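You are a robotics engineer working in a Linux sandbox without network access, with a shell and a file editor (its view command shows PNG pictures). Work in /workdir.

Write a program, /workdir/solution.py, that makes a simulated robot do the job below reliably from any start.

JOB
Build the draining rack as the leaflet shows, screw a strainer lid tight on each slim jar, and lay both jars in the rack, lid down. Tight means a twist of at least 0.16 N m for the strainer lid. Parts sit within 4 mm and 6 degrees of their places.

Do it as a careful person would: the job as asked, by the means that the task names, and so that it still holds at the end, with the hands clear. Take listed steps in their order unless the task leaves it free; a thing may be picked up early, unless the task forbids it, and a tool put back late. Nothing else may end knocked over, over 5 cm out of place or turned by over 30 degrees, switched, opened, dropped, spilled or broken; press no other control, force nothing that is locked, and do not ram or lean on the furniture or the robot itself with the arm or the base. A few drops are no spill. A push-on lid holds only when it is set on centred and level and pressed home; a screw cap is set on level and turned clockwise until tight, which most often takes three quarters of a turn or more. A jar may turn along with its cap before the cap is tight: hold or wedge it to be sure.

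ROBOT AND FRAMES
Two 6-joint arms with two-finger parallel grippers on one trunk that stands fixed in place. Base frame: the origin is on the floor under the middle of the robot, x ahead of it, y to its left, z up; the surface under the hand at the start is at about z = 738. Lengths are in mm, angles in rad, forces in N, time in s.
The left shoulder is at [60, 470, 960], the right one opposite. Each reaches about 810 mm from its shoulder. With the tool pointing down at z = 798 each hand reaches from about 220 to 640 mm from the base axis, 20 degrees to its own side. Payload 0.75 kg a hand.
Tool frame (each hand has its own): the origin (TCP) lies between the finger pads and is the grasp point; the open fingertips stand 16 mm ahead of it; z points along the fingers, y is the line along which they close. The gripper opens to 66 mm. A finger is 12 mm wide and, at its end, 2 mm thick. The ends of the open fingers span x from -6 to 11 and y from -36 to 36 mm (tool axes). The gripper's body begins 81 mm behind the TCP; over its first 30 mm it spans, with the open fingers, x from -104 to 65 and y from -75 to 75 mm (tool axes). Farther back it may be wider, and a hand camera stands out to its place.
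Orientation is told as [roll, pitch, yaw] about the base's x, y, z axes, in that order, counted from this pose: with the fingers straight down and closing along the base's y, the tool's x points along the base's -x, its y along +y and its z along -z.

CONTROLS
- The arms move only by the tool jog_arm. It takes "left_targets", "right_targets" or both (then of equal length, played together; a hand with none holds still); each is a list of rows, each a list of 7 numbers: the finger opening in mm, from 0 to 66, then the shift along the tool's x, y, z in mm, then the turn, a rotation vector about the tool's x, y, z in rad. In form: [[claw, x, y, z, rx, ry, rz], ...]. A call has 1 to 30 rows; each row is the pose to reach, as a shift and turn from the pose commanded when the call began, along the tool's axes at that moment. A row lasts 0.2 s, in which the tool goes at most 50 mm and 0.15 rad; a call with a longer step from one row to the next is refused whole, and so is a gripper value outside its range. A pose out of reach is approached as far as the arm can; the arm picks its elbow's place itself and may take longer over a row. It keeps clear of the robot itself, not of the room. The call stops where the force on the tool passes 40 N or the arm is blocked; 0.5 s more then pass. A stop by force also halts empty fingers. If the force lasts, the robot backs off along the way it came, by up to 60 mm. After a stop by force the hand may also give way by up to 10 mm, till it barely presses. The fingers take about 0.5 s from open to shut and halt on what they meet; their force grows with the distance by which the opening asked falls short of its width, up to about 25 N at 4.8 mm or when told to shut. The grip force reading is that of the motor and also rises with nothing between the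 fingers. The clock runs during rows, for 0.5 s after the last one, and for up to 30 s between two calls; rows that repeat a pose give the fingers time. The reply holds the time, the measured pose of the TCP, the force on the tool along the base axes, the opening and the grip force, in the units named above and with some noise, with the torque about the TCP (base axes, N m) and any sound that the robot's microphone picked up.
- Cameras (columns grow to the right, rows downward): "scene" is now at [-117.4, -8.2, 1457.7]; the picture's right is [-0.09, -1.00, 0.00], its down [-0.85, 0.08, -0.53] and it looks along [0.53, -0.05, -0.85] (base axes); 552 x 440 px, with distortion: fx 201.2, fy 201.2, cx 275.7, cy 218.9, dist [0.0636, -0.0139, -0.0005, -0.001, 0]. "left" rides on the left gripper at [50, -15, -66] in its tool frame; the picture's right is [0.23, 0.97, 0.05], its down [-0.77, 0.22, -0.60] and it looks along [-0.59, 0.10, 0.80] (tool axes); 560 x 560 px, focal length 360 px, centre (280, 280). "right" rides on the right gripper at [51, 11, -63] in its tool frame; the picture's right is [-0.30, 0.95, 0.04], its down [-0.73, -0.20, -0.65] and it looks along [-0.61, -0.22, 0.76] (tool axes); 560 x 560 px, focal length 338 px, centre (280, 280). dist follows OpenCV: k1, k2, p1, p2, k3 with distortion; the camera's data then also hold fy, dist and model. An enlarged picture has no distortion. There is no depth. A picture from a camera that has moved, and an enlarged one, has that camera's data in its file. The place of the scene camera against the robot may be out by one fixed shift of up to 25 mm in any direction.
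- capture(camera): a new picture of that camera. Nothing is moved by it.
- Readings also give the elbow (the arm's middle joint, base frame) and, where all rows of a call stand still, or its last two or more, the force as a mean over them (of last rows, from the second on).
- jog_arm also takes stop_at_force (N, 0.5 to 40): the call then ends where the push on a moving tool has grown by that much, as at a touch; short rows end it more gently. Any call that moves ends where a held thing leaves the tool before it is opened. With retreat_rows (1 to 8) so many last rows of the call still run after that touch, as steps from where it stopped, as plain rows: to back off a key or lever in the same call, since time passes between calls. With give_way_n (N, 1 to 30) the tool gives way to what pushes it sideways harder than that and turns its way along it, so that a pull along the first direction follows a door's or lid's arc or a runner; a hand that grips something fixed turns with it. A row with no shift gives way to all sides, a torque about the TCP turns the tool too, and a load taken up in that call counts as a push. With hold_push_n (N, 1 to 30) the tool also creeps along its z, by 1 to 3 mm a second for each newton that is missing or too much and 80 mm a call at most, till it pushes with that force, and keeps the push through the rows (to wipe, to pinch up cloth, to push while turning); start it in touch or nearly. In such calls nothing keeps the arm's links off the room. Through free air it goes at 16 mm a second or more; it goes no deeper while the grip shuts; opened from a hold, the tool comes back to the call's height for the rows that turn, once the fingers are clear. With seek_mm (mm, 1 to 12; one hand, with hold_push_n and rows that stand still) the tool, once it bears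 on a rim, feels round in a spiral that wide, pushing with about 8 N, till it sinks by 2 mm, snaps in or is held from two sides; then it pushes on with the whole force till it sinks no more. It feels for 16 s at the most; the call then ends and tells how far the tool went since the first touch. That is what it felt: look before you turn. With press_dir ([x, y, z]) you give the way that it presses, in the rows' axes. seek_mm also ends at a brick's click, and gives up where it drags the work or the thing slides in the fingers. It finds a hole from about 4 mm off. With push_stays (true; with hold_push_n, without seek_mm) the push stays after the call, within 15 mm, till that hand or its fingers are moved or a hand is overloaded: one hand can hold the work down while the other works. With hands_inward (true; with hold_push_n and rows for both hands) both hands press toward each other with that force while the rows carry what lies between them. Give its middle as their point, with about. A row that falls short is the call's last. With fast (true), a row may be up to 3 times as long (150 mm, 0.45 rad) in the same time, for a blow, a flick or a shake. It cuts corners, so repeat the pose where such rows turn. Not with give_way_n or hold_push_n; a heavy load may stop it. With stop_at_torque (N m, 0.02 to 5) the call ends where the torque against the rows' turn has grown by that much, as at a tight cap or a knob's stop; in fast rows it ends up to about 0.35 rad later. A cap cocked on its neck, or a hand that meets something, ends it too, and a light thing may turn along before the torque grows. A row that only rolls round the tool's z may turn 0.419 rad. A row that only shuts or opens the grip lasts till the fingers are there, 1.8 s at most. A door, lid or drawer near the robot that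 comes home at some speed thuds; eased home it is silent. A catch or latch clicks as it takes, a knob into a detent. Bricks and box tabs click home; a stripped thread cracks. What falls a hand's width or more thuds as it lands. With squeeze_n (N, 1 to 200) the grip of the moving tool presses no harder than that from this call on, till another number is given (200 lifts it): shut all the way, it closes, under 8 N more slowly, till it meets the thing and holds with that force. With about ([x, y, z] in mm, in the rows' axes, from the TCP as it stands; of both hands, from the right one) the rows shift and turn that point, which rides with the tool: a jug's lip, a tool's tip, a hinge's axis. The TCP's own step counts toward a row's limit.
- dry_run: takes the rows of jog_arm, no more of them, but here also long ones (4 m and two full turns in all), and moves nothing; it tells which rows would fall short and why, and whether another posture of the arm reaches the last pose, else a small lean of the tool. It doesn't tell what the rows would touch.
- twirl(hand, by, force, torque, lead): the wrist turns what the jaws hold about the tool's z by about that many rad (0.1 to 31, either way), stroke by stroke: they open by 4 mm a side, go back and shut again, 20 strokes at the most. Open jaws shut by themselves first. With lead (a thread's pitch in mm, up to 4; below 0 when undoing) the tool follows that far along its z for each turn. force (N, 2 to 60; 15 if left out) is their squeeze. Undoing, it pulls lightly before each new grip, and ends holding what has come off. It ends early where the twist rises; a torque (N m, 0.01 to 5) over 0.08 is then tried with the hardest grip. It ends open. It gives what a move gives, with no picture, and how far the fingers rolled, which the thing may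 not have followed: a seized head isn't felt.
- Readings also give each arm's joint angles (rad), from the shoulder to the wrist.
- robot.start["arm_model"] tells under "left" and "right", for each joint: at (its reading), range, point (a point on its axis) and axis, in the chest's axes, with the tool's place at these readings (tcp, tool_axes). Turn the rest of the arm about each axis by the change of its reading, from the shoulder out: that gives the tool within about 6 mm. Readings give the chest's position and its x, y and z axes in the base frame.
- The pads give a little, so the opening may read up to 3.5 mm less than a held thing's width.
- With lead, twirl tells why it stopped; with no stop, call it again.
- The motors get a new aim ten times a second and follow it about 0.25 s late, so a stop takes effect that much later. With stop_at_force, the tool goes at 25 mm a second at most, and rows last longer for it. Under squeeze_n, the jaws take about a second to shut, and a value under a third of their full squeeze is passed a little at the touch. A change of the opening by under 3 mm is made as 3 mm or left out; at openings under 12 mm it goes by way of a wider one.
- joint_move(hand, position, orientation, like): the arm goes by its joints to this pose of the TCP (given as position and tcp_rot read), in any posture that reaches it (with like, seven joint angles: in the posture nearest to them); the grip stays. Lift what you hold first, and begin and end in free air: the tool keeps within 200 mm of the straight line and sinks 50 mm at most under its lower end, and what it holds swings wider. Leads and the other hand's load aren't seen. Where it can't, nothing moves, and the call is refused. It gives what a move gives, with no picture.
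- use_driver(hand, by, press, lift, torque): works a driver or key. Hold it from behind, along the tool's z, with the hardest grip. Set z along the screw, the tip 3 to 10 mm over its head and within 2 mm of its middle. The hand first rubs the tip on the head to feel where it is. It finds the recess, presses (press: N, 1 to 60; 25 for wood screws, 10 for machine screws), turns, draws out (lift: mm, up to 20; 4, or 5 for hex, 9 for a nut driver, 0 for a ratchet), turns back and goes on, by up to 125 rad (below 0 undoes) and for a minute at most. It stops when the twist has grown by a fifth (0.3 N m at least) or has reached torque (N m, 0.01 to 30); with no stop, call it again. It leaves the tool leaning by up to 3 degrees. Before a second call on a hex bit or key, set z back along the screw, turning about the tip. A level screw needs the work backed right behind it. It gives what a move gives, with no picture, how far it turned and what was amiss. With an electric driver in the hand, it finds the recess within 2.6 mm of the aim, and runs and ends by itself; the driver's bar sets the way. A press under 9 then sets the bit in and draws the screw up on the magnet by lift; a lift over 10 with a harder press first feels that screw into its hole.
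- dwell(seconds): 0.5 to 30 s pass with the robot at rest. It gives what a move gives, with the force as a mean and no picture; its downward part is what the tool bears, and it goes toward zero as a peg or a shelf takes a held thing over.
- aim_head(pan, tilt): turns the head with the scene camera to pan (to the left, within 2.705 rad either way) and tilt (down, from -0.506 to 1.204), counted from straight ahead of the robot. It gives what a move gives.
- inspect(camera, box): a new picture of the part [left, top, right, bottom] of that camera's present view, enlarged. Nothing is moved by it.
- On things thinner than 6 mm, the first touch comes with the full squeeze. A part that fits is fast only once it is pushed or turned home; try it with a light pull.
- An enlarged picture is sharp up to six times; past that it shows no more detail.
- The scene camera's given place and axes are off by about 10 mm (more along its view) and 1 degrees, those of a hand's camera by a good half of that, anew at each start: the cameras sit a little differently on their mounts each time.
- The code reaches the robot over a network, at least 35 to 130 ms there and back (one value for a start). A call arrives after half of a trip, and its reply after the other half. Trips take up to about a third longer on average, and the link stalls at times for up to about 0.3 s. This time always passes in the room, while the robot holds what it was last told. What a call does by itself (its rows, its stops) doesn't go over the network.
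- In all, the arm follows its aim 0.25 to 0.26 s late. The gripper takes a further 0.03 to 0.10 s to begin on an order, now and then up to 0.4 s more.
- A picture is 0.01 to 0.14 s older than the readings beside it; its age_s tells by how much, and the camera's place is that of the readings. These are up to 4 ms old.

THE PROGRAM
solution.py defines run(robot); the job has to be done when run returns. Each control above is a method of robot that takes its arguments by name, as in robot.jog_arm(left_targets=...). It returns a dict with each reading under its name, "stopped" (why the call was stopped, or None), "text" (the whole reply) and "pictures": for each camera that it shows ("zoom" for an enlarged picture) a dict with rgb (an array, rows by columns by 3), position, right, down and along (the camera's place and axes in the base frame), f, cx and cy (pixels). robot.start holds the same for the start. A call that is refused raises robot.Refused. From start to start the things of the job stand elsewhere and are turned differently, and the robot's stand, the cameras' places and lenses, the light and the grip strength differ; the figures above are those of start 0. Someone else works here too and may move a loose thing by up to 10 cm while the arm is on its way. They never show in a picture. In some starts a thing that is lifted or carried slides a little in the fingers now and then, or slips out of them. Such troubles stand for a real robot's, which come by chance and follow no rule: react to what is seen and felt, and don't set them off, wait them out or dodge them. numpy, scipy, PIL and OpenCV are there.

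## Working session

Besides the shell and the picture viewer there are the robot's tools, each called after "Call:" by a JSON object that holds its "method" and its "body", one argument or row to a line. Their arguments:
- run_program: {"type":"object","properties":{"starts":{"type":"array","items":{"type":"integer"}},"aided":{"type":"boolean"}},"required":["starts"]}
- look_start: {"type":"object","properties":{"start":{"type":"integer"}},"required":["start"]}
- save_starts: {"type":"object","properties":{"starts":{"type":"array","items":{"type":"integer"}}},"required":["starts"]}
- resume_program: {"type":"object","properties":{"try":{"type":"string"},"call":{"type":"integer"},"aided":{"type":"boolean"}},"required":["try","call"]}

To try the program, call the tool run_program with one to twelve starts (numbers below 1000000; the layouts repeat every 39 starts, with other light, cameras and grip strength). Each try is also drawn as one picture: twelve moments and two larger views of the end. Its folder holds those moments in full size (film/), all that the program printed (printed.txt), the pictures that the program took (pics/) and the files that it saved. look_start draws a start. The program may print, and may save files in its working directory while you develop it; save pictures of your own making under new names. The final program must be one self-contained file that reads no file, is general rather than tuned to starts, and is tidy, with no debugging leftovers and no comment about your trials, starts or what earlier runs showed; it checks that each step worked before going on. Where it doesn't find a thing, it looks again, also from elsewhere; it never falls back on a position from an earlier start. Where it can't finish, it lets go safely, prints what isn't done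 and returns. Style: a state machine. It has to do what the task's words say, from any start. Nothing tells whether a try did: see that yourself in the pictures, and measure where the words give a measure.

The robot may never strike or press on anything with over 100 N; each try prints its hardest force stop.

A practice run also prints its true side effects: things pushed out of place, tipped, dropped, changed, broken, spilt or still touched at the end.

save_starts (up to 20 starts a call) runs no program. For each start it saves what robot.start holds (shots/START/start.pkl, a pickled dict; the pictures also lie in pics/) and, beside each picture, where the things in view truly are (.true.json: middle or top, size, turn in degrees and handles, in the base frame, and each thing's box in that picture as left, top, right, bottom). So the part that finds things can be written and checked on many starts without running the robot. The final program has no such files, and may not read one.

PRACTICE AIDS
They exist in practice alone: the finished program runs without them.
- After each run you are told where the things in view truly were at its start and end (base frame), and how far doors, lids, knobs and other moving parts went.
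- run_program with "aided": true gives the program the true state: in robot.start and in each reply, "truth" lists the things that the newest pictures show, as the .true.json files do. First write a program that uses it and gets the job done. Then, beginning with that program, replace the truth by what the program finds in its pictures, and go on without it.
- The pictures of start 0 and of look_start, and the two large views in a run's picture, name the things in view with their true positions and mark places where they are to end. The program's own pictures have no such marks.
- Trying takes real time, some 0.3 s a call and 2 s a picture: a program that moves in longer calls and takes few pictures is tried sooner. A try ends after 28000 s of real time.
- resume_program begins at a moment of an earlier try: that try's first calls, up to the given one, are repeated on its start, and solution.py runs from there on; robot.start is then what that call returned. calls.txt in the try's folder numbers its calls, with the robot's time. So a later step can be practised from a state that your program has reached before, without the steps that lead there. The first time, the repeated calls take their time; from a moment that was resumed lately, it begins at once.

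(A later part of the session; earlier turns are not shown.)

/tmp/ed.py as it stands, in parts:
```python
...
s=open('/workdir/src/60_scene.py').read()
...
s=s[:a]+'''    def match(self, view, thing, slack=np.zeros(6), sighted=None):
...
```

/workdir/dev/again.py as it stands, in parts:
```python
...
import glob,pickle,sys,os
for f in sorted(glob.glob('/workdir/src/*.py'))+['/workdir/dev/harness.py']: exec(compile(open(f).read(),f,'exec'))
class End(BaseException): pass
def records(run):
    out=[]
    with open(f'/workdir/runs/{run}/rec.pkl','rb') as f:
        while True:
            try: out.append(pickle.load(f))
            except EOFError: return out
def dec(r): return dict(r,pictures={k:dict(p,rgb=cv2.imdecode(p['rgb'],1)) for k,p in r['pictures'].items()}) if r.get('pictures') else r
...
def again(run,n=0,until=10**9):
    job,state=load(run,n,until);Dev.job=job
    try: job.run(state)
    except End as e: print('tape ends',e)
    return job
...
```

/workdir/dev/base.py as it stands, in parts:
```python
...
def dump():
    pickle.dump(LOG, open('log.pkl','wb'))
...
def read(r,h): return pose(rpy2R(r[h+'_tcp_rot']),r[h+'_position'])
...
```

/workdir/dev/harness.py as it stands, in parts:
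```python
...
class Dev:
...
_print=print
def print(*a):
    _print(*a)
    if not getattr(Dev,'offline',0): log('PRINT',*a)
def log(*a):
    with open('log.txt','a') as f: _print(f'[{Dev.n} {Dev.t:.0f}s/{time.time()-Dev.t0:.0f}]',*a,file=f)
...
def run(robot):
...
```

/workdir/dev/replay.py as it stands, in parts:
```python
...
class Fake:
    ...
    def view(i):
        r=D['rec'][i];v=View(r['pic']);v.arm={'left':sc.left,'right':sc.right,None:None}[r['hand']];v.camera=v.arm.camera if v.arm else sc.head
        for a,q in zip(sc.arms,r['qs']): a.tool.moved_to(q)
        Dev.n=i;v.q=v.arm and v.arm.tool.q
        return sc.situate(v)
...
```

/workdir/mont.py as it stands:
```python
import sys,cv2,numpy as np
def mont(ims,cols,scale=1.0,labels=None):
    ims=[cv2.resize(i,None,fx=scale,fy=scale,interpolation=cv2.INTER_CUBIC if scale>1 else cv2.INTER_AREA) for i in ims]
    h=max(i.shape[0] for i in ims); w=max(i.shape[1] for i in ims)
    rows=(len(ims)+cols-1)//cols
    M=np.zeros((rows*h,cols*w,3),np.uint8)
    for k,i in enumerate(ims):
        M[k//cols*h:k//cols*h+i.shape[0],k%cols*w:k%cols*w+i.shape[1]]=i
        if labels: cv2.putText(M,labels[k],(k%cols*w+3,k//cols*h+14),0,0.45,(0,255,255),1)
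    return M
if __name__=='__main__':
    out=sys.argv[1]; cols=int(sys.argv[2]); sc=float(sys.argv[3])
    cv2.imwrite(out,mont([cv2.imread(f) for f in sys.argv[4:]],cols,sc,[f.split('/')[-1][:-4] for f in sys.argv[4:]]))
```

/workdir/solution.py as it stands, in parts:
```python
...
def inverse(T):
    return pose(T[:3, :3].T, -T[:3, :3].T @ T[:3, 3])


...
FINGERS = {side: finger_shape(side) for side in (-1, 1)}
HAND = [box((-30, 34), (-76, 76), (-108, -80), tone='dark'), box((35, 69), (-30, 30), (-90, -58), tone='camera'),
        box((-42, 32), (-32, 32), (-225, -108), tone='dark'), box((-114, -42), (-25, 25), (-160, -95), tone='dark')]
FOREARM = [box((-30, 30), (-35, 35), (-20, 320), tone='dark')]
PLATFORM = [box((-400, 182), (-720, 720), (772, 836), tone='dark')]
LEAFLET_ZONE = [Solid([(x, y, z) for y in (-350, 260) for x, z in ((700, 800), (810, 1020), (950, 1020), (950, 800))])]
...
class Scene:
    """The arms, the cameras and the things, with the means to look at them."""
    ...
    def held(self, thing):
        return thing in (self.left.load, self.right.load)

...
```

```bash
cd /workdir; cat > lg.sh <<'E'
#!/bin/bash
# lg.sh run from to [pattern]
awk -v a=$2 -v b=$3 '{n=substr($1,2)+0; if($1!~/^\[/ || (n>=a && n<=b)) print}' runs/$1/log.txt | grep -E "${4:-.}" | sed -E 's/ [0-9]+s\/[0-9]+\]/]/; s/  +/ /g; s/\.0([],])/\1/g' | cut -c1-150
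E
chmod +x lg.sh; ./lg.sh 019_start0 0 999 'STATE|PRINT|MOVED|SLID|LOST|OFFSETS|TEXT' | head -90
```

```text
[0] STATE survey
[43] STATE check
[46] STATE draw_base
[76] STATE check
[79] STATE draw_base
[81] MOVED base [382, -16, 748] -> [449, -75, 748] 177.0 0
[83] PRINT draw_base: the base is not where it was
[83] STATE recover
[85] STATE check
[89] LOST base [381.91 -22.83 736.32]
[89] STATE search
[93] STATE draw_base
[130] STATE check
[133] STATE take_side
[146] SLID [ 2. 3. 37.] side [560, -434, 797] -> [560, -435, 832] 92.0 0
[148] STATE slot_side
[149] SLID [-258. 310. 11.] side [560, -435, 832] -> [299, -128, 841] 89.0 7
[150] SLID [ 1. 1. -8.] side [299, -128, 841] -> [299, -127, 832] 89.0 7
[155] SLID [ 2. -2. -14.] side [299, -127, 832] -> [300, -129, 817] 89.0 8
[158] FOOT_OFFSETS [ 1.01 -8.93 12.77 3.15 -7.54 31.45] lean -0.8
[159] SLID [ 0. -2. -10.] side [300, -129, 817] -> [299, -130, 806] 89.0 7
[162] FOOT_OFFSETS [ 0.29 -7.21 3.17 1.06 -6.27 18.62] lean -1.0
[166] FOOT_OFFSETS [ 0.39 -0.85 0.71 0.6 -0.14 14.16] lean -0.4
[167] SLID [ 5. -1. -7.] side [294, -130, 803] -> [298, -131, 795] 89.0 1
[170] FOOT_OFFSETS [ 0.34 0.57 -0.63 -0.41 0.57 -0.42] lean -0.3
[177] STATE check
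[180] STATE take_side
[194] SLID [ 2. 2. 37.] side [546, -400, 797] -> [545, -402, 831] 93.0 0
[196] STATE slot_side
[197] SLID [-239. 455. 91.] side [545, -402, 831] -> [303, 50, 920] 89.0 1
[198] SLID [ 1. 1. -105.] side [303, 50, 920] -> [304, 50, 823] 89.0 1
[206] FOOT_OFFSETS [ 0.25 -7.79 18.31 -1.69 -6.62 35.47] lean -0.9
[207] SLID [ -1. 1. -15.] side [302, 48, 822] -> [302, 48, 806] 89.0 7
[210] FOOT_OFFSETS [-0.38 -6.52 3.49 0.37 -5.67 18.17] lean -1.5
[211] SLID [-6. 1. -2.] side [302, 48, 806] -> [297, 48, 803] 89.0 6
[214] FOOT_OFFSETS [-0.19 -0.71 1.62 -0.64 -0.04 14.66] lean -1.3
[215] SLID [ 4. 1. -7.] side [297, 48, 803] -> [302, 48, 795] 89.0 1
[218] FOOT_OFFSETS [-0.16 0.19 -0.39 -0.95 0.19 -0.01] lean -0.7
[225] STATE check
[228] STATE take_rail
[245] SLID [-3. 1. 34.] rail [496, 246, 765] -> [496, 245, 797] 169.0 90
[247] STATE lay_rail
[249] SLID [-157. -286. 23.] rail [496, 245, 797] -> [342, -43, 818] 29.0 86
[253] RAIL_OFFSETS [-0.22 0.54 30.1 -0.59 0.69 41.71] in base [ -0.71 -40.82 81.87] [0.7, -0.1]
[254] SLID [ 2. -0. -12.] rail [342, -43, 818] -> [343, -43, 806] 4.0 89
[259] RAIL_OFFSETS [ 0.04 -1.8 20.54 0. -0.1 23.51] in base [ -0.36 -42.33 68.07] [0.7, -0.1]
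[260] SLID [ -3. 1. -10.] rail [343, -43, 806] -> [340, -41, 794] 0.0 90
[261] SLID [ 2. -1. 8.] rail [340, -41, 794] -> [342, -42, 801] -2.0 90
[265] RAIL_OFFSETS [ 2.29 0.49 11.24 2.29 0.69 11.75] in base [ 1.95 -40.82 57.42] [0.7, -0.1]
[266] SLID [-0. -3. -9.] rail [341, -40, 795] -> [341, -43, 784] -1.0 90
[269] RAIL_OFFSETS [ 0.02 -0.24 -0.36 0.02 0.41 0.28] in base [ -0.83 -41.33 45.99] [1.1, -0.5]
[275] RAIL_OFFSETS [-0.29 0.8 0.46 -0.29 1.03 0.43] in base [ -0.65 -40.72 46.29] [1.1, -0.1]
[275] STATE check
[279] LOST rail [341.2 -42.57 782.17]
[279] STATE search
[284] STATE take_rail
[295] SLID [-2. 2. 35.] rail [551, 244, 765] -> [552, 244, 798] -2.0 90
[297] STATE lay_rail
[299] SLID [-215. -283. 17.] rail [552, 244, 798] -> [340, -41, 814] -1.0 90
[303] RAIL_OFFSETS [ 1.99 1.98 29.93 1.99 1.29 30.62] in base [ 1.35 -40.16 76.38] [1, 0.1]
[304] SLID [ 1. 1. -6.] rail [340, -41, 814] -> [342, -40, 806] -1.0 90
[308] RAIL_OFFSETS [ 1.75 0.12 22.01 1.75 -0.09 22.28] in base [ 0.4 -41.77 68.27] [1.4, -0.4]
[314] RAIL_OFFSETS [ 1.58 -7.78 19.95 1.57 -6.46 20.69] in base [ 0.92 -49.17 67.05] [1.2, -0.2]
[315] SLID [ 7. -2. -4.] rail [350, -42, 804] -> [357, -43, 799] 179.0 90
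[318] RAIL_OFFSETS [ 2.02 -15.64 15.08 1.99 -14.04 17.56] in base [ 1.03 -56.31 62.37] [1.1, -0.1]
[322] RAIL_OFFSETS [ 1.14 -14.47 14.39 1.13 -15.05 15.32] in base [ 0.67 -56.32 61. ] [0.8, -0.1]
[326] RAIL_OFFSETS [ 0.25 -14.78 14.66 0.25 -15.51 14.73] in base [ -1.05 -56.74 60.96] [1.5, -0.5]
[330] RAIL_OFFSETS [ 1.22 -12.03 18.21 1.17 -14.62 15.01] in base [ 0.96 -54.84 63.33] [0.9, 0]
[330] PRINT lay_rail: the rail does not go down into its notches
[330] STATE recover
[332] LOST rail [354.94 -41.5 799.31]
[333] MOVED rail [341, -43, 784] -> [338, -42, 784] 179.0 90
[333] MOVED side [302, 48, 795] -> [299, 49, 795] 89.0 0
[333] MOVED rail [355, -41, 801] -> [360, -40, 787] 179.0 103
[334] MOVED side [298, -131, 795] -> [296, -128, 795] 89.0 4
[334] MOVED rail [360, -40, 787] -> [365, -38, 777] -177.0 104
[334] STATE check
[338] STATE search
[343] PRINT search: not found: rail
[343] STATE recover
[345] STATE check
[348] STATE search
[351] PRINT search: not found: rail
[351] STATE recover
[353] STATE check
[356] STATE search
[359] PRINT search: not found: rail
```

```bash
cd /workdir && for s in 1 2 3 4 5 6 7; do echo == $s; ./lg.sh 019_start$s 0 999 'PRINT|MOVED|LOST|TEXT' | head -14; done; ./lg.sh 019_start0 276 284 match
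```

```text
== 1
[160] PRINT take_side: the hand does not get at a side
[167] PRINT take_side: the hand does not get at a side
[172] PRINT take_side: the hand does not get at a side
[177] PRINT take_side: the hand does not get at a side
[182] PRINT take_side: the hand does not get at a side
== 2
[215] MOVED side [310, -128, 790] -> [309, -130, 790] 89.0 2
[228] LOST rail [346.91 -43.79 777.36]
[233] PRINT search: not found: rail
[241] PRINT search: not found: rail
[249] PRINT search: not found: rail
[257] PRINT search: not found: rail
[265] PRINT search: not found: rail
== 3
[113] LOST side [ 505.73 -443.02 748.18]
[114] LOST jar board [ 494.85 -342.74 742.18]
[216] PRINT slot_side: the side does not go down into its slot
[223] LOST jar board [ 494.17 -339.99 741.8 ]
[250] MOVED base [309, -51, 752] -> [307, -56, 751] 93.0 0
[250] TEXT right hand out of reach, approached as far as the arm can: row 14 (row 14: joint 2 at its end (1 is at the shoulder); short by 4.0 mm and 0
[254] MOVED base [307, -56, 751] -> [304, -62, 751] 94.0 0
[265] PRINT slot_side: the side does not go down into its slot
[267] MOVED base [304, -62, 751] -> [301, -68, 758] 93.0 4
[272] LOST base [299.01 -52.38 741.45]
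[274] LOST jar board [ 493.84 -340.41 741.67]
[275] MOVED base [301, -68, 758] -> [299, -72, 751] 95.0 0
[284] PRINT slot_side: the side is not where the hand should have it
[310] TEXT stops so far: 1, the hardest at 40 N
== 4
[381] LOST rail [327.79 -47.5 799.67]
[382] LOST rail [274.77 -47.25 816.55]
[386] PRINT search: not found: rail
[394] PRINT search: not found: rail
[402] PRINT search: not found: rail
[410] PRINT search: not found: rail
[418] PRINT search: not found: rail
== 5
[238] MOVED side [285, 43, 799] -> [285, 41, 799] 92.0 3
[338] LOST rail [331.84 -46.67 786.39]
[370] MOVED side [290, -136, 799] -> [291, -138, 799] 92.0 1
[376] MOVED side [291, -138, 799] -> [290, -136, 799] 92.0 0
[376] MOVED side [285, 41, 799] -> [285, 43, 799] 92.0 0
[384] MOVED side [285, 43, 799] -> [285, 40, 799] 92.0 3
[384] MOVED side [290, -136, 799] -> [290, -139, 799] 92.0 3
[388] MOVED side [290, -139, 799] -> [290, -136, 799] 92.0 1
[388] MOVED side [285, 40, 799] -> [284, 44, 799] 92.0 0
[391] PRINT lay_rail: the rail does not go down into its notches
[399] LOST side [286.13 45.42 746.52]
[404] PRINT EXC y", line 1593, in rail_seat
== 6
[229] LOST rail [343.58 -55.84 787.53]
[234] PRINT search: not found: rail
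[242] PRINT search: not found: rail
[250] PRINT search: not found: rail
[258] PRINT search: not found: rail
[266] PRINT search: not found: rail
== 7
[265] MOVED side [307, -137, 792] -> [308, -139, 792] 92.0 2
[321] MOVED side [308, -139, 792] -> [307, -137, 792] 92.0 1
[325] MOVED side [307, -137, 792] -> [307, -140, 792] 92.0 2
[328] PRINT lay_rail: the rail does not go down into its notches
[331] MOVED side [307, -140, 792] -> [307, -138, 792] 92.0 0
[335] LOST rail [350.63 -45.8 778.95]
[340] PRINT search: not found: rail
[347] LOST rail [296.25 -46.83 797.03]
[350] PRINT search: not found: rail
[359] PRINT search: not found: rail
[368] PRINT search: not found: rail
[278] match scene base n=109 q=0.81 s=0.1 [-0.01 0.03 0.01 -0. -0. 0.02]
[278] match scene lid n=32 q=0.85 s=0.8 [ 0.02 0.45 -0.28 -0.03 -0.16 -0. ]
[278] match scene lid n=9 q=0.00 s=1.1 [ 0.22 0.65 -0.57 0.08 -0.06 -0. ]
[278] match scene rail n=0 q=0.00 s=0.0 [0. 0. 0. 0. 0. 0.]
[278] match scene rail n=0 q=0.00 s=0.0 [0. 0. 0. 0. 0. 0.]
[278] match scene rail n=93 q=0.44 s=0.7 [-0.05 0.36 -0.67 0.04 0.21 -0.04]
[279] match scene rail n=127 q=0.46 s=0.7 [ 0.01 0.01 0. -0.07 -0.03 -0.04]
[279] match scene rail n=124 q=0.63 s=0.8 [-0.13 -3.03 5.07 -0.1 1.37 -0.89]
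[279] match scene side n=62 q=0.80 s=1.0 [-0.08 0.34 -0.27 0.01 0.17 0.34]
[279] match scene side n=53 q=0.79 s=0.8 [ 0.03 -0.18 0.03 0.07 -0.17 -0.07]
[279] match scene jar n=55 q=0.90 s=0.3 [-0.02 -0.04 0.19 0.03 0. 0. ]
[279] match scene jar n=6 q=0.00 s=0.0 [0. 0. 0. 0. 0. 0.]
[279] match scene jar board n=97 q=0.93 s=0.5 [ 0.07 0.02 0.04 -0.01 -0.05 -0.15]
[279] match scene rail board n=0 q=0.00 s=0.0 [0. 0. 0. 0. 0. 0.]
[284] match scene rail n=144 q=0.48 s=1.0 [ 0.97 1.39 2.29 0.01 0.07 -0.11]
```

```bash
cd /workdir && o=runs/019_start0/ov; ls runs/019_start0/pics | sed -n 1,6p; python mont.py /tmp/m.png 2 1.2 $o/0276.jpg $o/0279.jpg runs/019_start2/ov/0228.jpg runs/019_start4/ov/0382.jpg
```

```text
000_left.json
000_left.png
000_right.json
000_right.png
000_scene.json
000_scene.png[ WARN:0@0.008] global loadsave.cpp:275 findDecoder imread_('runs/019_start0/ov/0276.jpg'): can't open/read file: check file path/integrity
Traceback (most recent call last):
  File "/workdir/mont.py", line 13, in <module>
    cv2.imwrite(out,mont([cv2.imread(f) for f in sys.argv[4:]],cols,sc,[f.split('/')[-1][:-4] for f in sys.argv[4:]]))
                    ~~~~^^^^^^^^^^^^^^^^^^^^^^^^^^^^^^^^^^^^^^^^^^^^^^^^^^^^^^^^^^^^^^^^^^^^^^^^^^^^^^^^^^^^^^^^^^^^^
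  File "/workdir/mont.py", line 3, in mont
    ims=[cv2.resize(i,None,fx=scale,fy=scale,interpolation=cv2.INTER_CUBIC if scale>1 else cv2.INTER_AREA) for i in ims]
         ~~~~~~~~~~^^^^^^^^^^^^^^^^^^^^^^^^^^^^^^^^^^^^^^^^^^^^^^^^^^^^^^^^^^^^^^^^^^^^^^^^^^^^^^^^^^^^^^^
cv2.error: OpenCV(4.12.0) /io/opencv/modules/imgproc/src/resize.cpp:4208: error: (-215:Assertion failed) !ssize.empty() in function 'resize'
```

View /tmp/m.png

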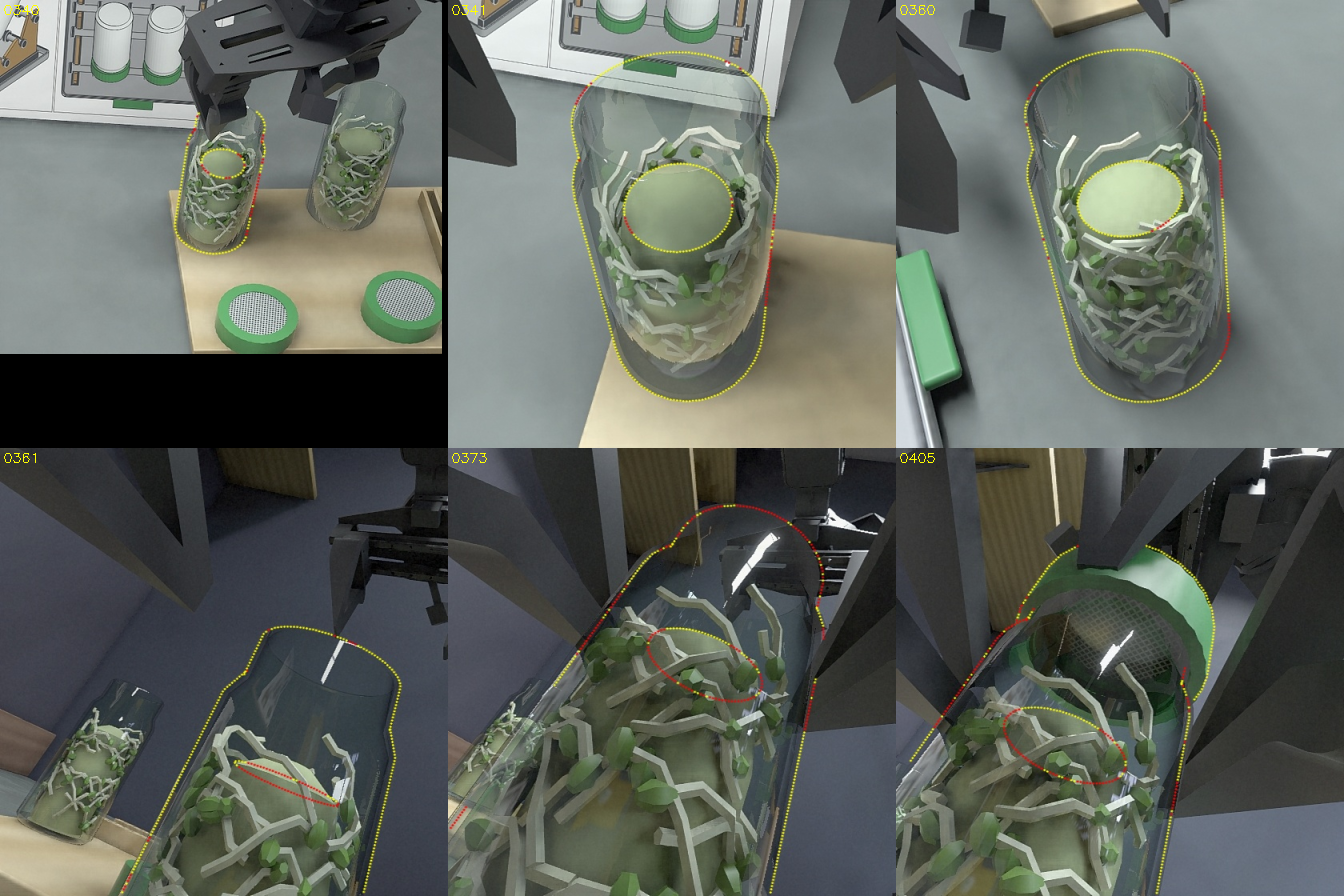

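```bash
cd /workdir && cat > dev/pic.py <<'E'
"""pic.py cols scale run:call ... -> /tmp/m.png (raw pictures; call with 'o' suffix = overlay)"""
from again import *
from mont import mont
ims=[];names=[];cache={}
for a in sys.argv[3:]:
    if ':' in a: run,a=a.split(':')
    if a.endswith('o'): ims.append(cv2.imread(f'/workdir/runs/{run}/ov/{int(a[:-1]):04d}.jpg'))
    else:
        if run not in cache: cache={run:[x for x in records(run) if not isinstance(x[2],str)]}
        first=min(int(f.split('job')[-1][:-4]) for f in glob.glob(f'/workdir/runs/{run}/job*.pkl'))
        name,kw,r=cache[run][int(a)-first];im=(255*(list(dec(r)['pictures'].values())[0]['rgb'][:,:,::-1]/255)**.7).astype(np.uint8)
        ims.append(np.ascontiguousarray(im if kw.get('camera')=='scene' else im[::-1,::-1]))
    names.append(run[-7:]+':'+a)
cv2.imwrite('/tmp/m.png',mont(ims,int(sys.argv[1]),float(sys.argv[2]),names))
E
cat mont.py | tail -4; ./py dev/pic.py 2 1.2 019_start0:279 019_start2:228 019_start4:382 382o
```

```text
    return M
if __name__=='__main__':
    out=sys.argv[1]; cols=int(sys.argv[2]); sc=float(sys.argv[3])
    cv2.imwrite(out,mont([cv2.imread(f) for f in sys.argv[4:]],cols,sc,[f.split('/')[-1][:-4] for f in sys.argv[4:]]))
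```

View /tmp/m.png

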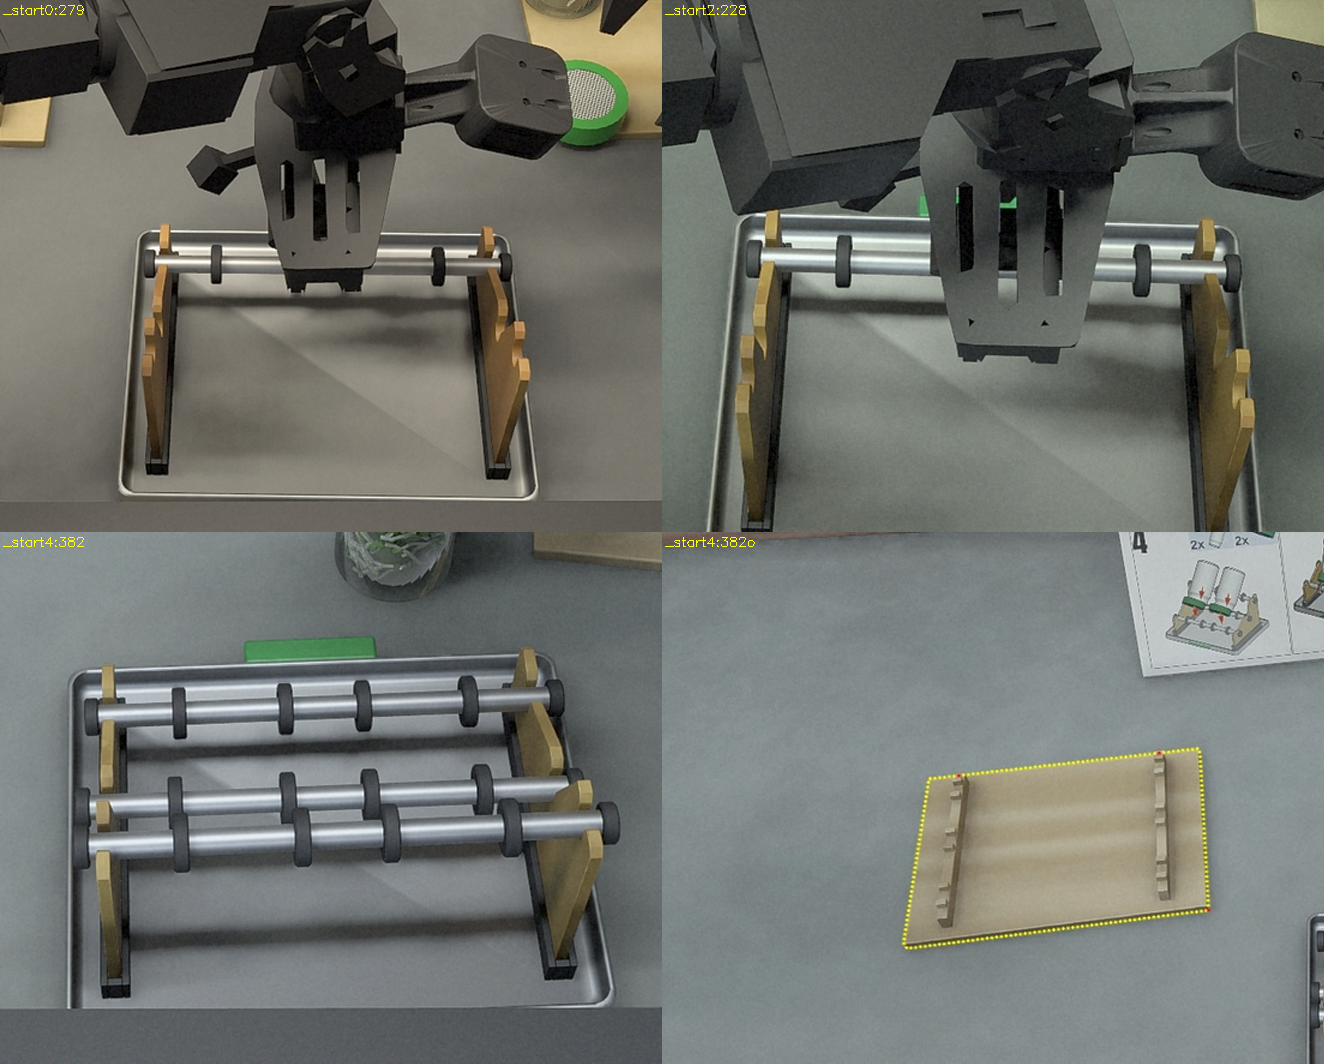

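```bash
cd /workdir && echo 5; ./lg.sh 019_start5 355 399 'STATE|OFFSETS|MOVED'; echo 7; ./lg.sh 019_start7 285 330 'STATE|OFFSETS|MOVED|SLID'; echo 3;  ./lg.sh 019_start3 100 230 'STATE|OFFSETS|MOVED|SLID|LOST'
```

```text
5
[359] STATE lay_rail
[365] RAIL_OFFSETS [ 2.75 0.52 29.24 2.73 1.13 31.49] in base [ 1.38 -41.11 76.34] [0.3, -4.3]
[369] RAIL_OFFSETS [ 0.87 -0.06 22.79 0.85 1.23 20.5 ] in base [ -0.62 -41.45 67.65] [0.4, -4.3]
[370] MOVED side [290, -136, 799] -> [291, -138, 799] 92.0 1
[375] RAIL_OFFSETS [-0.54 -2.76 22.37 -0.56 -2.47 20.19] in base [ -1.86 -44.68 67.31] [0.4, -3.9]
[376] MOVED side [291, -138, 799] -> [290, -136, 799] 92.0 0
[376] MOVED side [285, 41, 799] -> [285, 43, 799] 92.0 0
[379] RAIL_OFFSETS [ 2.32 -15.12 15.05 2.29 -12.58 17.34] in base [ 1.05 -55.34 62.22] [0.2, -3.9]
[383] RAIL_OFFSETS [ 0.94 -15.75 15.5 0.94 -14.78 15.46] in base [ -0.19 -56.54 61.27] [0.7, -3.5]
[384] MOVED side [285, 43, 799] -> [285, 40, 799] 92.0 3
[384] MOVED side [290, -136, 799] -> [290, -139, 799] 92.0 3
[387] RAIL_OFFSETS [ -0.28 -15.91 15.54 -0.28 -15.08 15.44] in base [ -1.82 -56.77 61.21] [1.3, -3.5]
[388] MOVED side [290, -139, 799] -> [290, -136, 799] 92.0 1
[388] MOVED side [285, 40, 799] -> [284, 44, 799] 92.0 0
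[391] RAIL_OFFSETS [ 3.66 -13.14 22.17 3.51 -12.72 14.9 ] in base [ 2.1 -54.33 64.36] [1.3, -3.5]
[391] STATE recover
[394] STATE check
[399] STATE search
7
[293] SLID [ 2. -5. 34.] rail [620, 242, 761] -> [623, 241, 794] -1.0 90
[295] STATE lay_rail
[297] SLID [-275. -290. 22.] rail [623, 241, 794] -> [347, -45, 814] 3.0 90
[301] RAIL_OFFSETS [ 2.31 -0.44 34. 2.31 -0.52 34.45] in base [ 2.18 -41.96 80.31] [0.5, 0.1]
[302] SLID [ -2. -4. -11.] rail [347, -45, 814] -> [348, -47, 803] 2.0 90
[306] RAIL_OFFSETS [-0.33 0.13 22.48 -0.34 -0.77 22. ] in base [ -0.85 -41.89 68.31] [0.7, -0.1]
[312] RAIL_OFFSETS [-2.02 -4.27 22.25 -2.02 -3.87 22.66] in base [ -2.61 -45.66 68.44] [0.9, -0.1]
[313] SLID [ 7. -1. -6.] rail [350, -50, 802] -> [361, -49, 796] 2.0 90
[316] RAIL_OFFSETS [ -0.79 -15.36 15.77 -0.79 -15.13 15.25] in base [ -1.74 -56.53 61.51] [1.3, -0.3]
[320] RAIL_OFFSETS [ -0.67 -15.3 15.51 -0.67 -15.03 14.93] in base [ -1.49 -56.39 61.38] [1.3, -0.4]
[321] MOVED side [308, -139, 792] -> [307, -137, 792] 92.0 1
[324] RAIL_OFFSETS [ 0.31 -15.32 15.04 0.31 -14.88 14.92] in base [ 0.46 -56.26 61.56] [0.7, -0.3]
[325] MOVED side [307, -137, 792] -> [307, -140, 792] 92.0 2
[328] RAIL_OFFSETS [ -1.4 -15.42 15.13 -1.4 -15.69 14.37] in base [ -1.96 -56.57 61.24] [1.6, -0.5]
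[328] STATE recover
3
[109] STATE check
[113] LOST side [ 505.73 -443.02 748.18]
[114] LOST jar board [ 494.85 -342.74 742.18]
[114] STATE search
[119] STATE take_side
[130] SLID [ 3. 2. 37.] side [525, -392, 801] -> [526, -391, 837] 99.0 0
[132] STATE slot_side
[133] SLID [-220. 251. -3.] side [526, -391, 837] -> [304, -141, 834] 92.0 7
[139] SLID [ 5. 1. -11.] side [304, -141, 834] -> [306, -141, 823] 92.0 7
[142] FOOT_OFFSETS [-1.34 -7.62 15.46 -0.63 -6.72 30.59] lean -1.0
[143] SLID [ 2. 1. -14.] side [306, -141, 823] -> [305, -141, 809] 91.0 7
[146] FOOT_OFFSETS [-0.62 -6.2 1.61 -0.51 -5.35 16.33] lean -0.9
[150] FOOT_OFFSETS [-0.54 -1.09 -0.17 -0.29 -0.35 13.63] lean -0.9
[151] SLID [ 8. 1. -8.] side [300, -141, 807] -> [305, -140, 799] 91.0 1
[154] FOOT_OFFSETS [-0.6 0.31 -0.8 -0.95 0.32 -0.89] lean -1.2
[161] STATE check
[164] STATE take_side
[176] SLID [ 2. 3. 37.] side [507, -441, 801] -> [507, -440, 837] 94.0 0
[178] STATE slot_side
[179] SLID [-203. 479. 115.] side [507, -440, 837] -> [302, 38, 950] 92.0 8
[180] SLID [ 3. 0. -119.] side [302, 38, 950] -> [302, 37, 833] 92.0 8
[185] SLID [ 6. 2. -11.] side [302, 37, 833] -> [303, 39, 824] 91.0 7
[188] FOOT_OFFSETS [ 0.84 -8.57 17.6 1.13 -7.65 32.97] lean -1.1
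[189] SLID [ 2. -1. -16.] side [303, 39, 824] -> [301, 38, 809] 91.0 7
[192] FOOT_OFFSETS [-0.13 -7.47 1.61 -0.17 -6.48 17.45] lean -1.2
[196] FOOT_OFFSETS [ 0.4 -4.62 0.92 0.04 -3.79 15.45] lean -1.0
[200] FOOT_OFFSETS [-0.56 -3.73 -0.63 -0.57 -2.92 13.76] lean 0.5
[204] FOOT_OFFSETS [ 0.02 -6.49 -0.8 -0.31 -5.35 16.23] lean 0.0
[208] FOOT_OFFSETS [ 0.73 -11.95 -1.43 6.26 -10.05 19.84] lean -1.8
[212] FOOT_OFFSETS [-0.36 -3.86 -0.41 -0.78 -3.08 13.67] lean -3.0
[216] FOOT_OFFSETS [-0.73 -4.08 -0.66 -0.91 -3.27 13.69] lean -0.1
[216] STATE recover
[218] SLID [ 5. 0. 33.] side [298, 38, 806] -> [300, 38, 839] 89.0 7
[219] STATE check
[223] LOST jar board [ 494.17 -339.99 741.8 ]
[223] STATE search
[224] SLID [ 9. -499. 179.] side [300, 38, 839] -> [307, -461, 1018] 118.0 36
[228] STATE slot_side
[229] SLID [ -3. 499. -184.] side [307, -461, 1018] -> [302, 37, 833] 89.0 8
```

```bash
cd /workdir && cat > dev/rd.py <<'E'
"""readings: rd.py run hand from to"""
from again import *
run,h,a,b=sys.argv[1],sys.argv[2],int(sys.argv[3]),int(sys.argv[4])
first=min(int(f.split('job')[-1][:-4]) for f in glob.glob(f'/workdir/runs/{run}/job*.pkl'))
for n,(name,kw,r) in enumerate([x for x in records(run) if not isinstance(x[2],str)],first):
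    if a<=n<=b and name!='inspect' and (h+'_targets' in kw or name!='jog_arm'):
        _print(n,len(kw.get(h+'_targets',[])),*r[h+'_position'],'F',*r[h+'_force'],'M',*r[h+'_torque'],'w',r[h+'_gripper_width'],'q',*np.round(np.delete(r[h+'_joint angles'],2),2),r.get('sound') or '')
E
./py dev/rd.py 019_start3 right 170 216; ./py dev/pic.py 3 0.8 019_start3:177o 198o 199o 200o 206o 207o
```

```text
Traceback (most recent call last):
  File "/workdir/dev/rd.py", line 7, in <module>
    _print(n,len(kw.get(h+'_targets',[])),*r[h+'_position'],'F',*r[h+'_force'],'M',*r[h+'_torque'],'w',r[h+'_gripper_width'],'q',*np.round(np.delete(r[h+'_joint angles'],2),2),r.get('sound') or '')
    ^^^^^^
NameError: name '_print' is not defined. Did you mean: 'print'?
```

View /tmp/m.png

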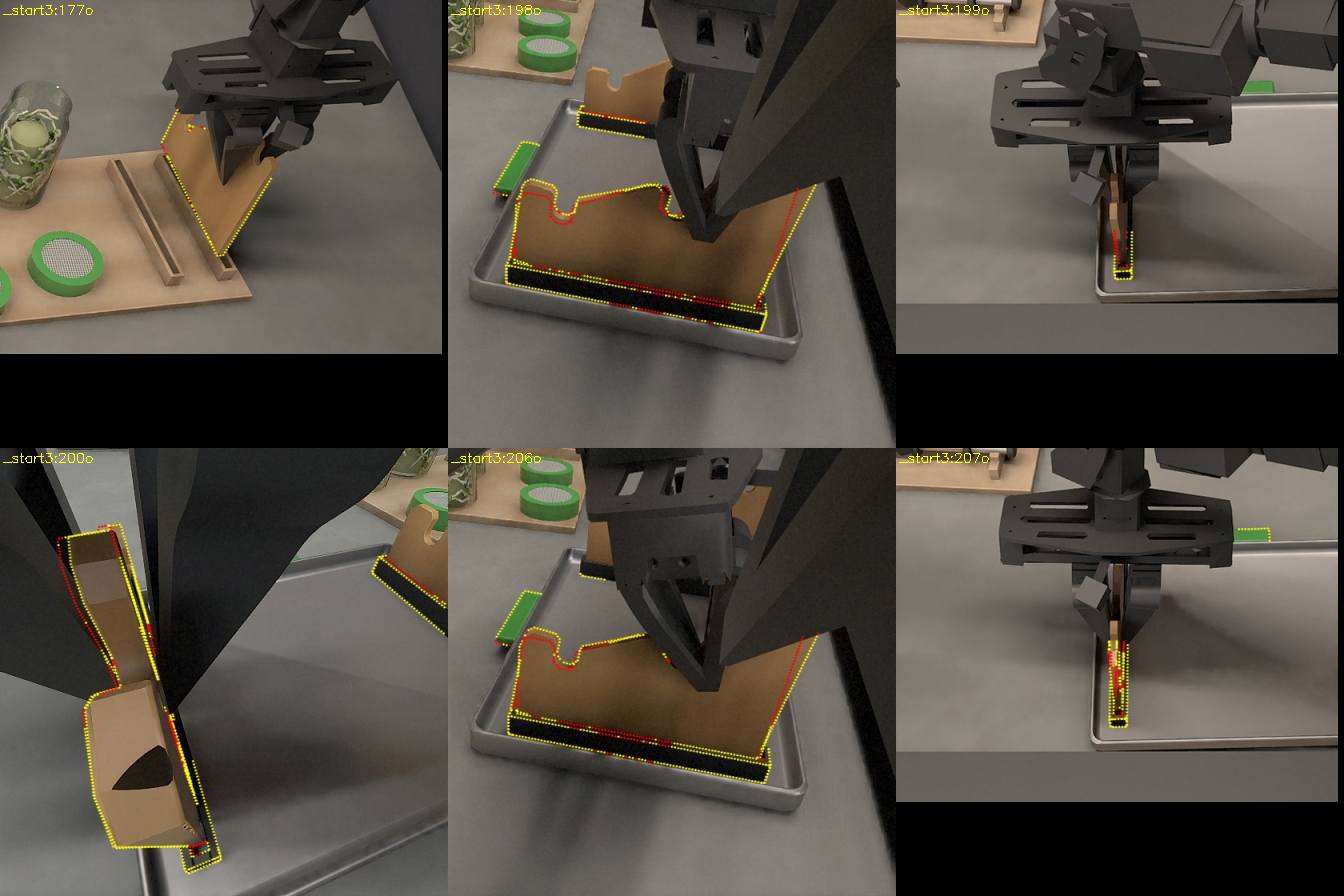

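```bash
cd /workdir && sed -i 's/_print(n/print(n/; s/^run,h,a,b=/Dev.offline=1;run,h,a,b=/' dev/rd.py; ./py dev/rd.py 019_start3 right 178 206; for s in 0 1 2 4 5 6 7; do ./lg.sh 019_start$s 0 999 'FOOT' | awk '{printf "%s\n",$0}' | sed 's/FOOT_OFFSETS//' ; echo; done
```

```text
179 30 275.2 38.2 960.6 F 3.9 10.8 1.4 M -0.11 0.08 0.01 w 4.0 q 1.2 0.69 0.87 -0.07 1.51 1.15 
180 9 275.0 38.2 844.2 F 0.0 1.0 1.6 M -0.1 0.12 -0.03 w 4.0 q 1.2 0.77 1.12 -0.08 1.18 1.19 
185 9 276.3 40.2 835.3 F -1.9 -5.8 1.1 M -0.12 0.02 -0.02 w 4.0 q 1.19 0.78 1.11 -0.06 1.17 1.19 
189 10 275.1 39.1 819.8 F 0.2 0.9 2.6 M -0.06 0.08 0.01 w 4.0 q 1.19 0.8 1.13 -0.07 1.13 1.2 
193 4 272.7 39.6 819.4 F -0.9 -4.3 0.2 M 0.03 -0.08 -0.01 w 4.0 q 1.19 0.8 1.13 -0.05 1.13 1.2 
197 15 273.8 41.2 816.9 F -5.0 -9.2 6.6 M -0.05 -0.17 -0.01 w 4.0 q 1.15 0.85 1.06 0.06 1.21 1.1 
201 15 275.6 41.0 816.6 F -6.1 -9.8 8.0 M -0.12 -0.22 -0.02 w 4.2 q 1.11 0.87 1.01 0.18 1.26 1.03 
205 17 277.6 40.1 815.8 F -4.6 -8.8 7.8 M -0.1 -0.17 0.0 w 4.0 q 1.07 0.92 0.94 0.3 1.34 0.96 
[158]  [ 1.01 -8.93 12.77 3.15 -7.54 31.45] lean -0.8
[162]  [ 0.29 -7.21 3.17 1.06 -6.27 18.62] lean -1.0
[166]  [ 0.39 -0.85 0.71 0.6 -0.14 14.16] lean -0.4
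[170]  [ 0.34 0.57 -0.63 -0.41 0.57 -0.42] lean -0.3
[206]  [ 0.25 -7.79 18.31 -1.69 -6.62 35.47] lean -0.9
[210]  [-0.38 -6.52 3.49 0.37 -5.67 18.17] lean -1.5
[214]  [-0.19 -0.71 1.62 -0.64 -0.04 14.66] lean -1.3
[218]  [-0.16 0.19 -0.39 -0.95 0.19 -0.01] lean -0.7

[137]  [ 1.22 -7.76 17.38 2.04 -6.69 33.84] lean -0.6
[141]  [ 0.72 -7.81 3.09 0.4 -6.89 18.41] lean -0.9
[145]  [ 0.02 -0.85 0.46 0.13 -0.15 13.8 ] lean -1.0
[149]  [-0.31 0.21 -0.83 -0.75 0.21 -0.46] lean -1.1

[112]  [ 0.98 -8.75 15.7 1.3 -7.94 30.11] lean -0.6
[116]  [ 1.14 -5.14 3.05 -1.22 -4.58 14.73] lean -0.8
[120]  [-0.12 -3.85 1.61 -0.01 -2.94 16.88] lean -1.2
[124]  [-0.42 -0.6 -1.91 -1.44 -0.59 -1.12] lean -1.0
[158]  [ 1.54 -8.5 19.43 0.84 -7.62 34.4 ] lean -1.5
[162]  [-1.07 -7.63 2.53 -0.41 -6.78 17.24] lean -1.4
[166]  [-1.35 -1.38 -0. -0.44 -0.61 13.9 ] lean -0.8
[170]  [-0.91 -0.37 -1.73 -0.76 -0.37 -0.98] lean -0.6

[143]  [-0.06 -8.08 17.44 -0.21 -7.16 32.75] lean -1.2
[147]  [-0.22 -8.26 3.31 0.33 -7.37 18.38] lean -1.0
[151]  [-0.32 -0.74 0.56 -0.05 -0.04 13.94] lean -1.0
[155]  [ 0.05 -0.02 -0.74 0.47 -0.01 -0.37] lean -0.6
[189]  [ 0.79 -5.74 2.67 2.23 -3.94 23.99] lean 1.0
[193]  [ 1.12 -6.37 3.15 1.69 -5.88 14.31] lean -3.5
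[197]  [ 0.31 -0.46 1.13 0.15 0.18 13.95] lean -1.3
[201]  [ 0.31 0.31 -0.58 -0.04 0.31 -0.74] lean -1.2

[176]  [-0.07 -8.06 16.69 -0.49 -7.07 32.58] lean -0.7
[180]  [ 0.05 -5.28 3.59 0.55 -4.42 18.42] lean -0.6
[184]  [-0.11 -1.41 1.41 0.43 -0.66 15.25] lean -0.9
[188]  [ 0.3 0.33 -0.42 0.2 0.33 -0.11] lean -1.0
[223]  [ 0.46 -7.95 16.21 0.13 -6.89 32.66] lean -1.0
[227]  [-0.04 -6.69 4. -0.18 -5.78 19.25] lean -1.0
[231]  [-0.1 -2.09 1.15 -0.54 -1.37 14.77] lean -1.0
[235]  [ 0.1 0.24 -1.36 -0.58 0.24 -0.89] lean -0.9

[117]  [ 0.85 -8.76 17.39 1.69 -7.77 33.27] lean 0.0
[121]  [ 0.34 -10.08 4.89 1.52 -9.05 21.04] lean -0.9
[125]  [ 0. -1.43 0. 0.11 -0.67 13.87] lean -0.5
[129]  [ 0.27 0.38 -0.28 -0.19 0.38 -0.11] lean -0.7
[163]  [-0.82 -7.92 15.66 -1.84 -6.93 31.49] lean -0.9
[167]  [-0.1 -7.64 2.41 -0.71 -6.8 17.09] lean -1.3
[171]  [-0.45 -0.94 -1.03 -1.89 -0.21 12.56] lean -1.2
[175]  [-0.14 -0.49 -1.07 -1.23 -0.49 -0.69] lean -0.7

[113]  [ 0.96 -9.03 16.76 1.14 -7.95 33.39] lean -0.8
[117]  [-0.27 -8.61 1.55 -0.61 -7.67 17.03] lean -0.8
[121]  [-0.15 -2.94 0.9 -0.66 -2.14 15.13] lean -1.2
[125]  [-0.33 0.43 -1.17 -1.68 0.44 -0.78] lean -1.1
[159]  [-0.16 -7.99 14.79 -1. -6.99 30.74] lean -0.9
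[163]  [-0.11 -6.79 2.71 -1.21 -5.95 17.33] lean -1.1
[167]  [ 0.54 -1.11 -0. -1.24 -0.37 13.58] lean -1.1
[171]  [-0.2 0.18 -1.81 -1.3 0.19 -1.24] lean -0.9
```

```bash
cd /workdir && ./lg.sh 019_start4 176 197 'side|OFF'; ./py dev/rd.py 019_start4 right 174 194
```

```text
[177] SLID [-3. -4. 33.] side [485, -400, 809] -> [485, -399, 844] 83.0 0
[178] match scene side n=102 q=0.89 s=0.2 [-0. -0.01 0.04 -0.09 0.35 0.11]
[179] match right side n=219 q=0.82 s=1.1 [ 0.17 -0.47 0.13 -0.03 -0.16 -0.27]
[179] STATE slot_side
[180] SLID [-204. 430. 74.] side [485, -399, 844] -> [283, 37, 920] 92.0 7
[181] SLID [ -1. -4. -74.] side [283, 37, 920] -> [282, 38, 846] 92.0 7
[183] match left side n=157 q=0.94 s=1.8 [-0.68 0.97 0.81 -0.31 0.31 0.32]
[184] match scene side n=21 q=0.88 s=2.8 [ 1.15 -0.53 0.87 0.01 -0.07 -0.16]
[185] match right side n=205 q=0.64 s=2.2 [ 0.02 -0.22 -0.25 0.21 -0.23 -0.2 ]
[185] match right side n=199 q=0.80 s=0.3 [ 0.74 -0.66 -0.72 0.21 -0.76 -0.1 ]
[186] SLID [ -0. -5. -34.] side [282, 38, 846] -> [281, 37, 814] 93.0 7
[187] match left side n=180 q=0.16 s=5.1 [ 0.32 3.23 -0.29 0.05 0.04 -0.44]
[187] match left side n=148 q=0.71 s=3.6 [ 1.36 4.66 -11.97 -0.13 5.71 6.03]
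[188] match scene side n=20 q=0.34 s=4.3 [ 3.13 -0.56 2.77 -0.48 -1.07 0.25]
[189] match right side n=174 q=0.19 s=1.4 [-0.51 0.06 -0.65 0.01 -0.31 -0.14]
[189] match right side n=233 q=0.61 s=1.5 [ 0. -1.41 -0.38 -2.62 -3.59 -5.49]
[189] FOOT_OFFSETS [ 0.79 -5.74 2.67 2.23 -3.94 23.99] lean 1.0
[190] SLID [ 6. -9. -6.] side [281, 37, 814] -> [283, 36, 816] 93.0 6
[191] match left side n=142 q=0.81 s=6.0 [-1.52 0.4 -5.11 2.32 0.01 0.79]
[192] match scene side n=58 q=0.39 s=2.1 [-0.96 -0.3 -0.24 -0.03 -0.29 0.66]
[192] match scene side n=52 q=0.68 s=2.2 [-6.81 1.03 -0.11 -4.63 -1.95 -5.35]
[193] match right side n=111 q=0.69 s=6.8 [ 4.49 -0.03 -6.48 7.31 0.44 4.53]
[193] match right side n=111 q=0.89 s=2.5 [ 6.4 -0.44 -6.61 7.02 -0.13 5.31]
[193] FOOT_OFFSETS [ 1.12 -6.37 3.15 1.69 -5.88 14.31] lean -3.5
[194] SLID [-6. -4. -3.] side [283, 36, 816] -> [277, 37, 815] 92.0 6
[195] match left side n=124 q=0.93 s=1.9 [-1.19 0.96 -0.59 -0.05 0.06 -0.22]
[196] match scene side n=29 q=0.72 s=1.9 [ 0.71 -0.1 0.51 0.02 -0.06 -0.11]
[197] match right side n=109 q=0.86 s=2.0 [ 0.11 -0.16 0.17 0.21 -0.02 -0.05]
[197] FOOT_OFFSETS [ 0.31 -0.46 1.13 0.15 0.18 13.95] lean -1.3
176 3 463.7 -397.6 818.8 F 0.9 0.1 4.9 M 0.0 0.24 -0.01 w 3.8 q 0.2 0.44 1.81 -0.06 0.92 0.36 
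177 11 463.7 -397.2 853.4 F 1.4 -0.7 -4.0 M 0.01 -0.16 -0.01 w 3.8 q 0.2 0.37 1.78 -0.05 1.01 0.35 
180 30 265.7 35.4 924.0 F 0.4 0.1 1.2 M -0.1 0.1 0.0 w 3.8 q 1.24 0.69 0.99 -0.15 1.42 1.24 
181 7 264.2 35.6 850.5 F 0.2 0.3 1.9 M -0.14 0.08 0.0 w 3.8 q 1.24 0.76 1.12 -0.16 1.23 1.26 
186 10 264.5 34.7 838.0 F 0.2 1.0 2.8 M -0.14 0.11 -0.08 w 3.8 q 1.24 0.77 1.13 -0.16 1.2 1.25 
190 10 267.7 32.1 839.9 F 2.7 7.0 1.7 M -0.23 -0.09 0.03 w 3.8 q 1.21 0.75 1.16 -0.1 1.17 1.21 
194 9 261.4 34.1 839.0 F -2.2 -7.3 0.4 M 0.17 0.01 -0.01 w 3.8 q 1.24 0.77 1.12 -0.13 1.22 1.25 
```

```bash
cd /workdir && mkdir -p data && cat > dev/collect.py <<'E'
"""collect every Scene.match of a run (needs the run's own code) -> data/RUN.pkl"""
import sys,glob,pickle,os
run=sys.argv[1]
src=open('/workdir/dev/again.py').read().replace("sorted(glob.glob('/workdir/src/*.py'))+['/workdir/dev/harness.py']",repr([f'/workdir/runs/{run}/solution.py'])).replace("__name__=='__main__'","0")
RUN=run
exec(src)
Dev.quiet=True;out=[]
_m=Scene.match
def m(s,view,thing,*a,**k):
    r=_m(s,view,thing,*a,**k)
    back=inverse(view.camera.place)
    names={id(PLATFORM):'PLATFORM',id(HAND):'HAND',id(FOREARM):'FOREARM',id(FINGERS[1]):'F1',id(FINGERS[-1]):'F-1'}
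    scr=[(names[id(sh)],T) for sh,T in view.robot]+[(o.kind,back@o.place) for o in s.things if o is not thing]
    out.append(dict(call=view.call,at=Dev.n,state=Dev.state,kind=thing.kind,cam=view.arm.hand if view.arm else 'scene',held=s.held(thing),own=bool(view.arm and view.arm.load is thing),
      rack=thing.parent in s.things,guess=r.guess,spread=np.linalg.inv(r.stiffness),T=r.T,screens=scr,q=r.quality,campose=view.camera.place,
      by={l:(int((r.outline.looks==l).sum()),float(r.support[r.outline.looks==l].mean())) for l in set(r.outline.looks)} if r.quality else {},
      caller=traceback.extract_stack(limit=2)[0].name,wide=bool(a)))
    return r
Scene.match=m
_p=Scene.picture
def p(s,*a,**k):
    v=_p(s,*a,**k);v.call=Dev.n;return v
Scene.picture=p
try: again(RUN)
except Exception as e: print('exc',e)
pickle.dump(out,open(f'/workdir/data/{RUN}.pkl','wb'));print(RUN,len(out),Dev.n)
E
export OMP_NUM_THREADS=1 OPENBLAS_NUM_THREADS=1; time (for s in 0 1 2 3 4 5 6 7; do echo 019_start$s; done | xargs -P2 -n1 ./py dev/collect.py | grep -E "^019|tape|exc")
```

```text
019_start1 288 182
019_start0 575 359
019_start2 404 265
019_start3 500 323
019_start4 690 418
exc 'NoneType' object has no attribute 'place'
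019_start5 671 404
019_start6 427 266
019_start7 643 368
real	4m0.124s
user	7m10.088s
sys	0m4.913s
```

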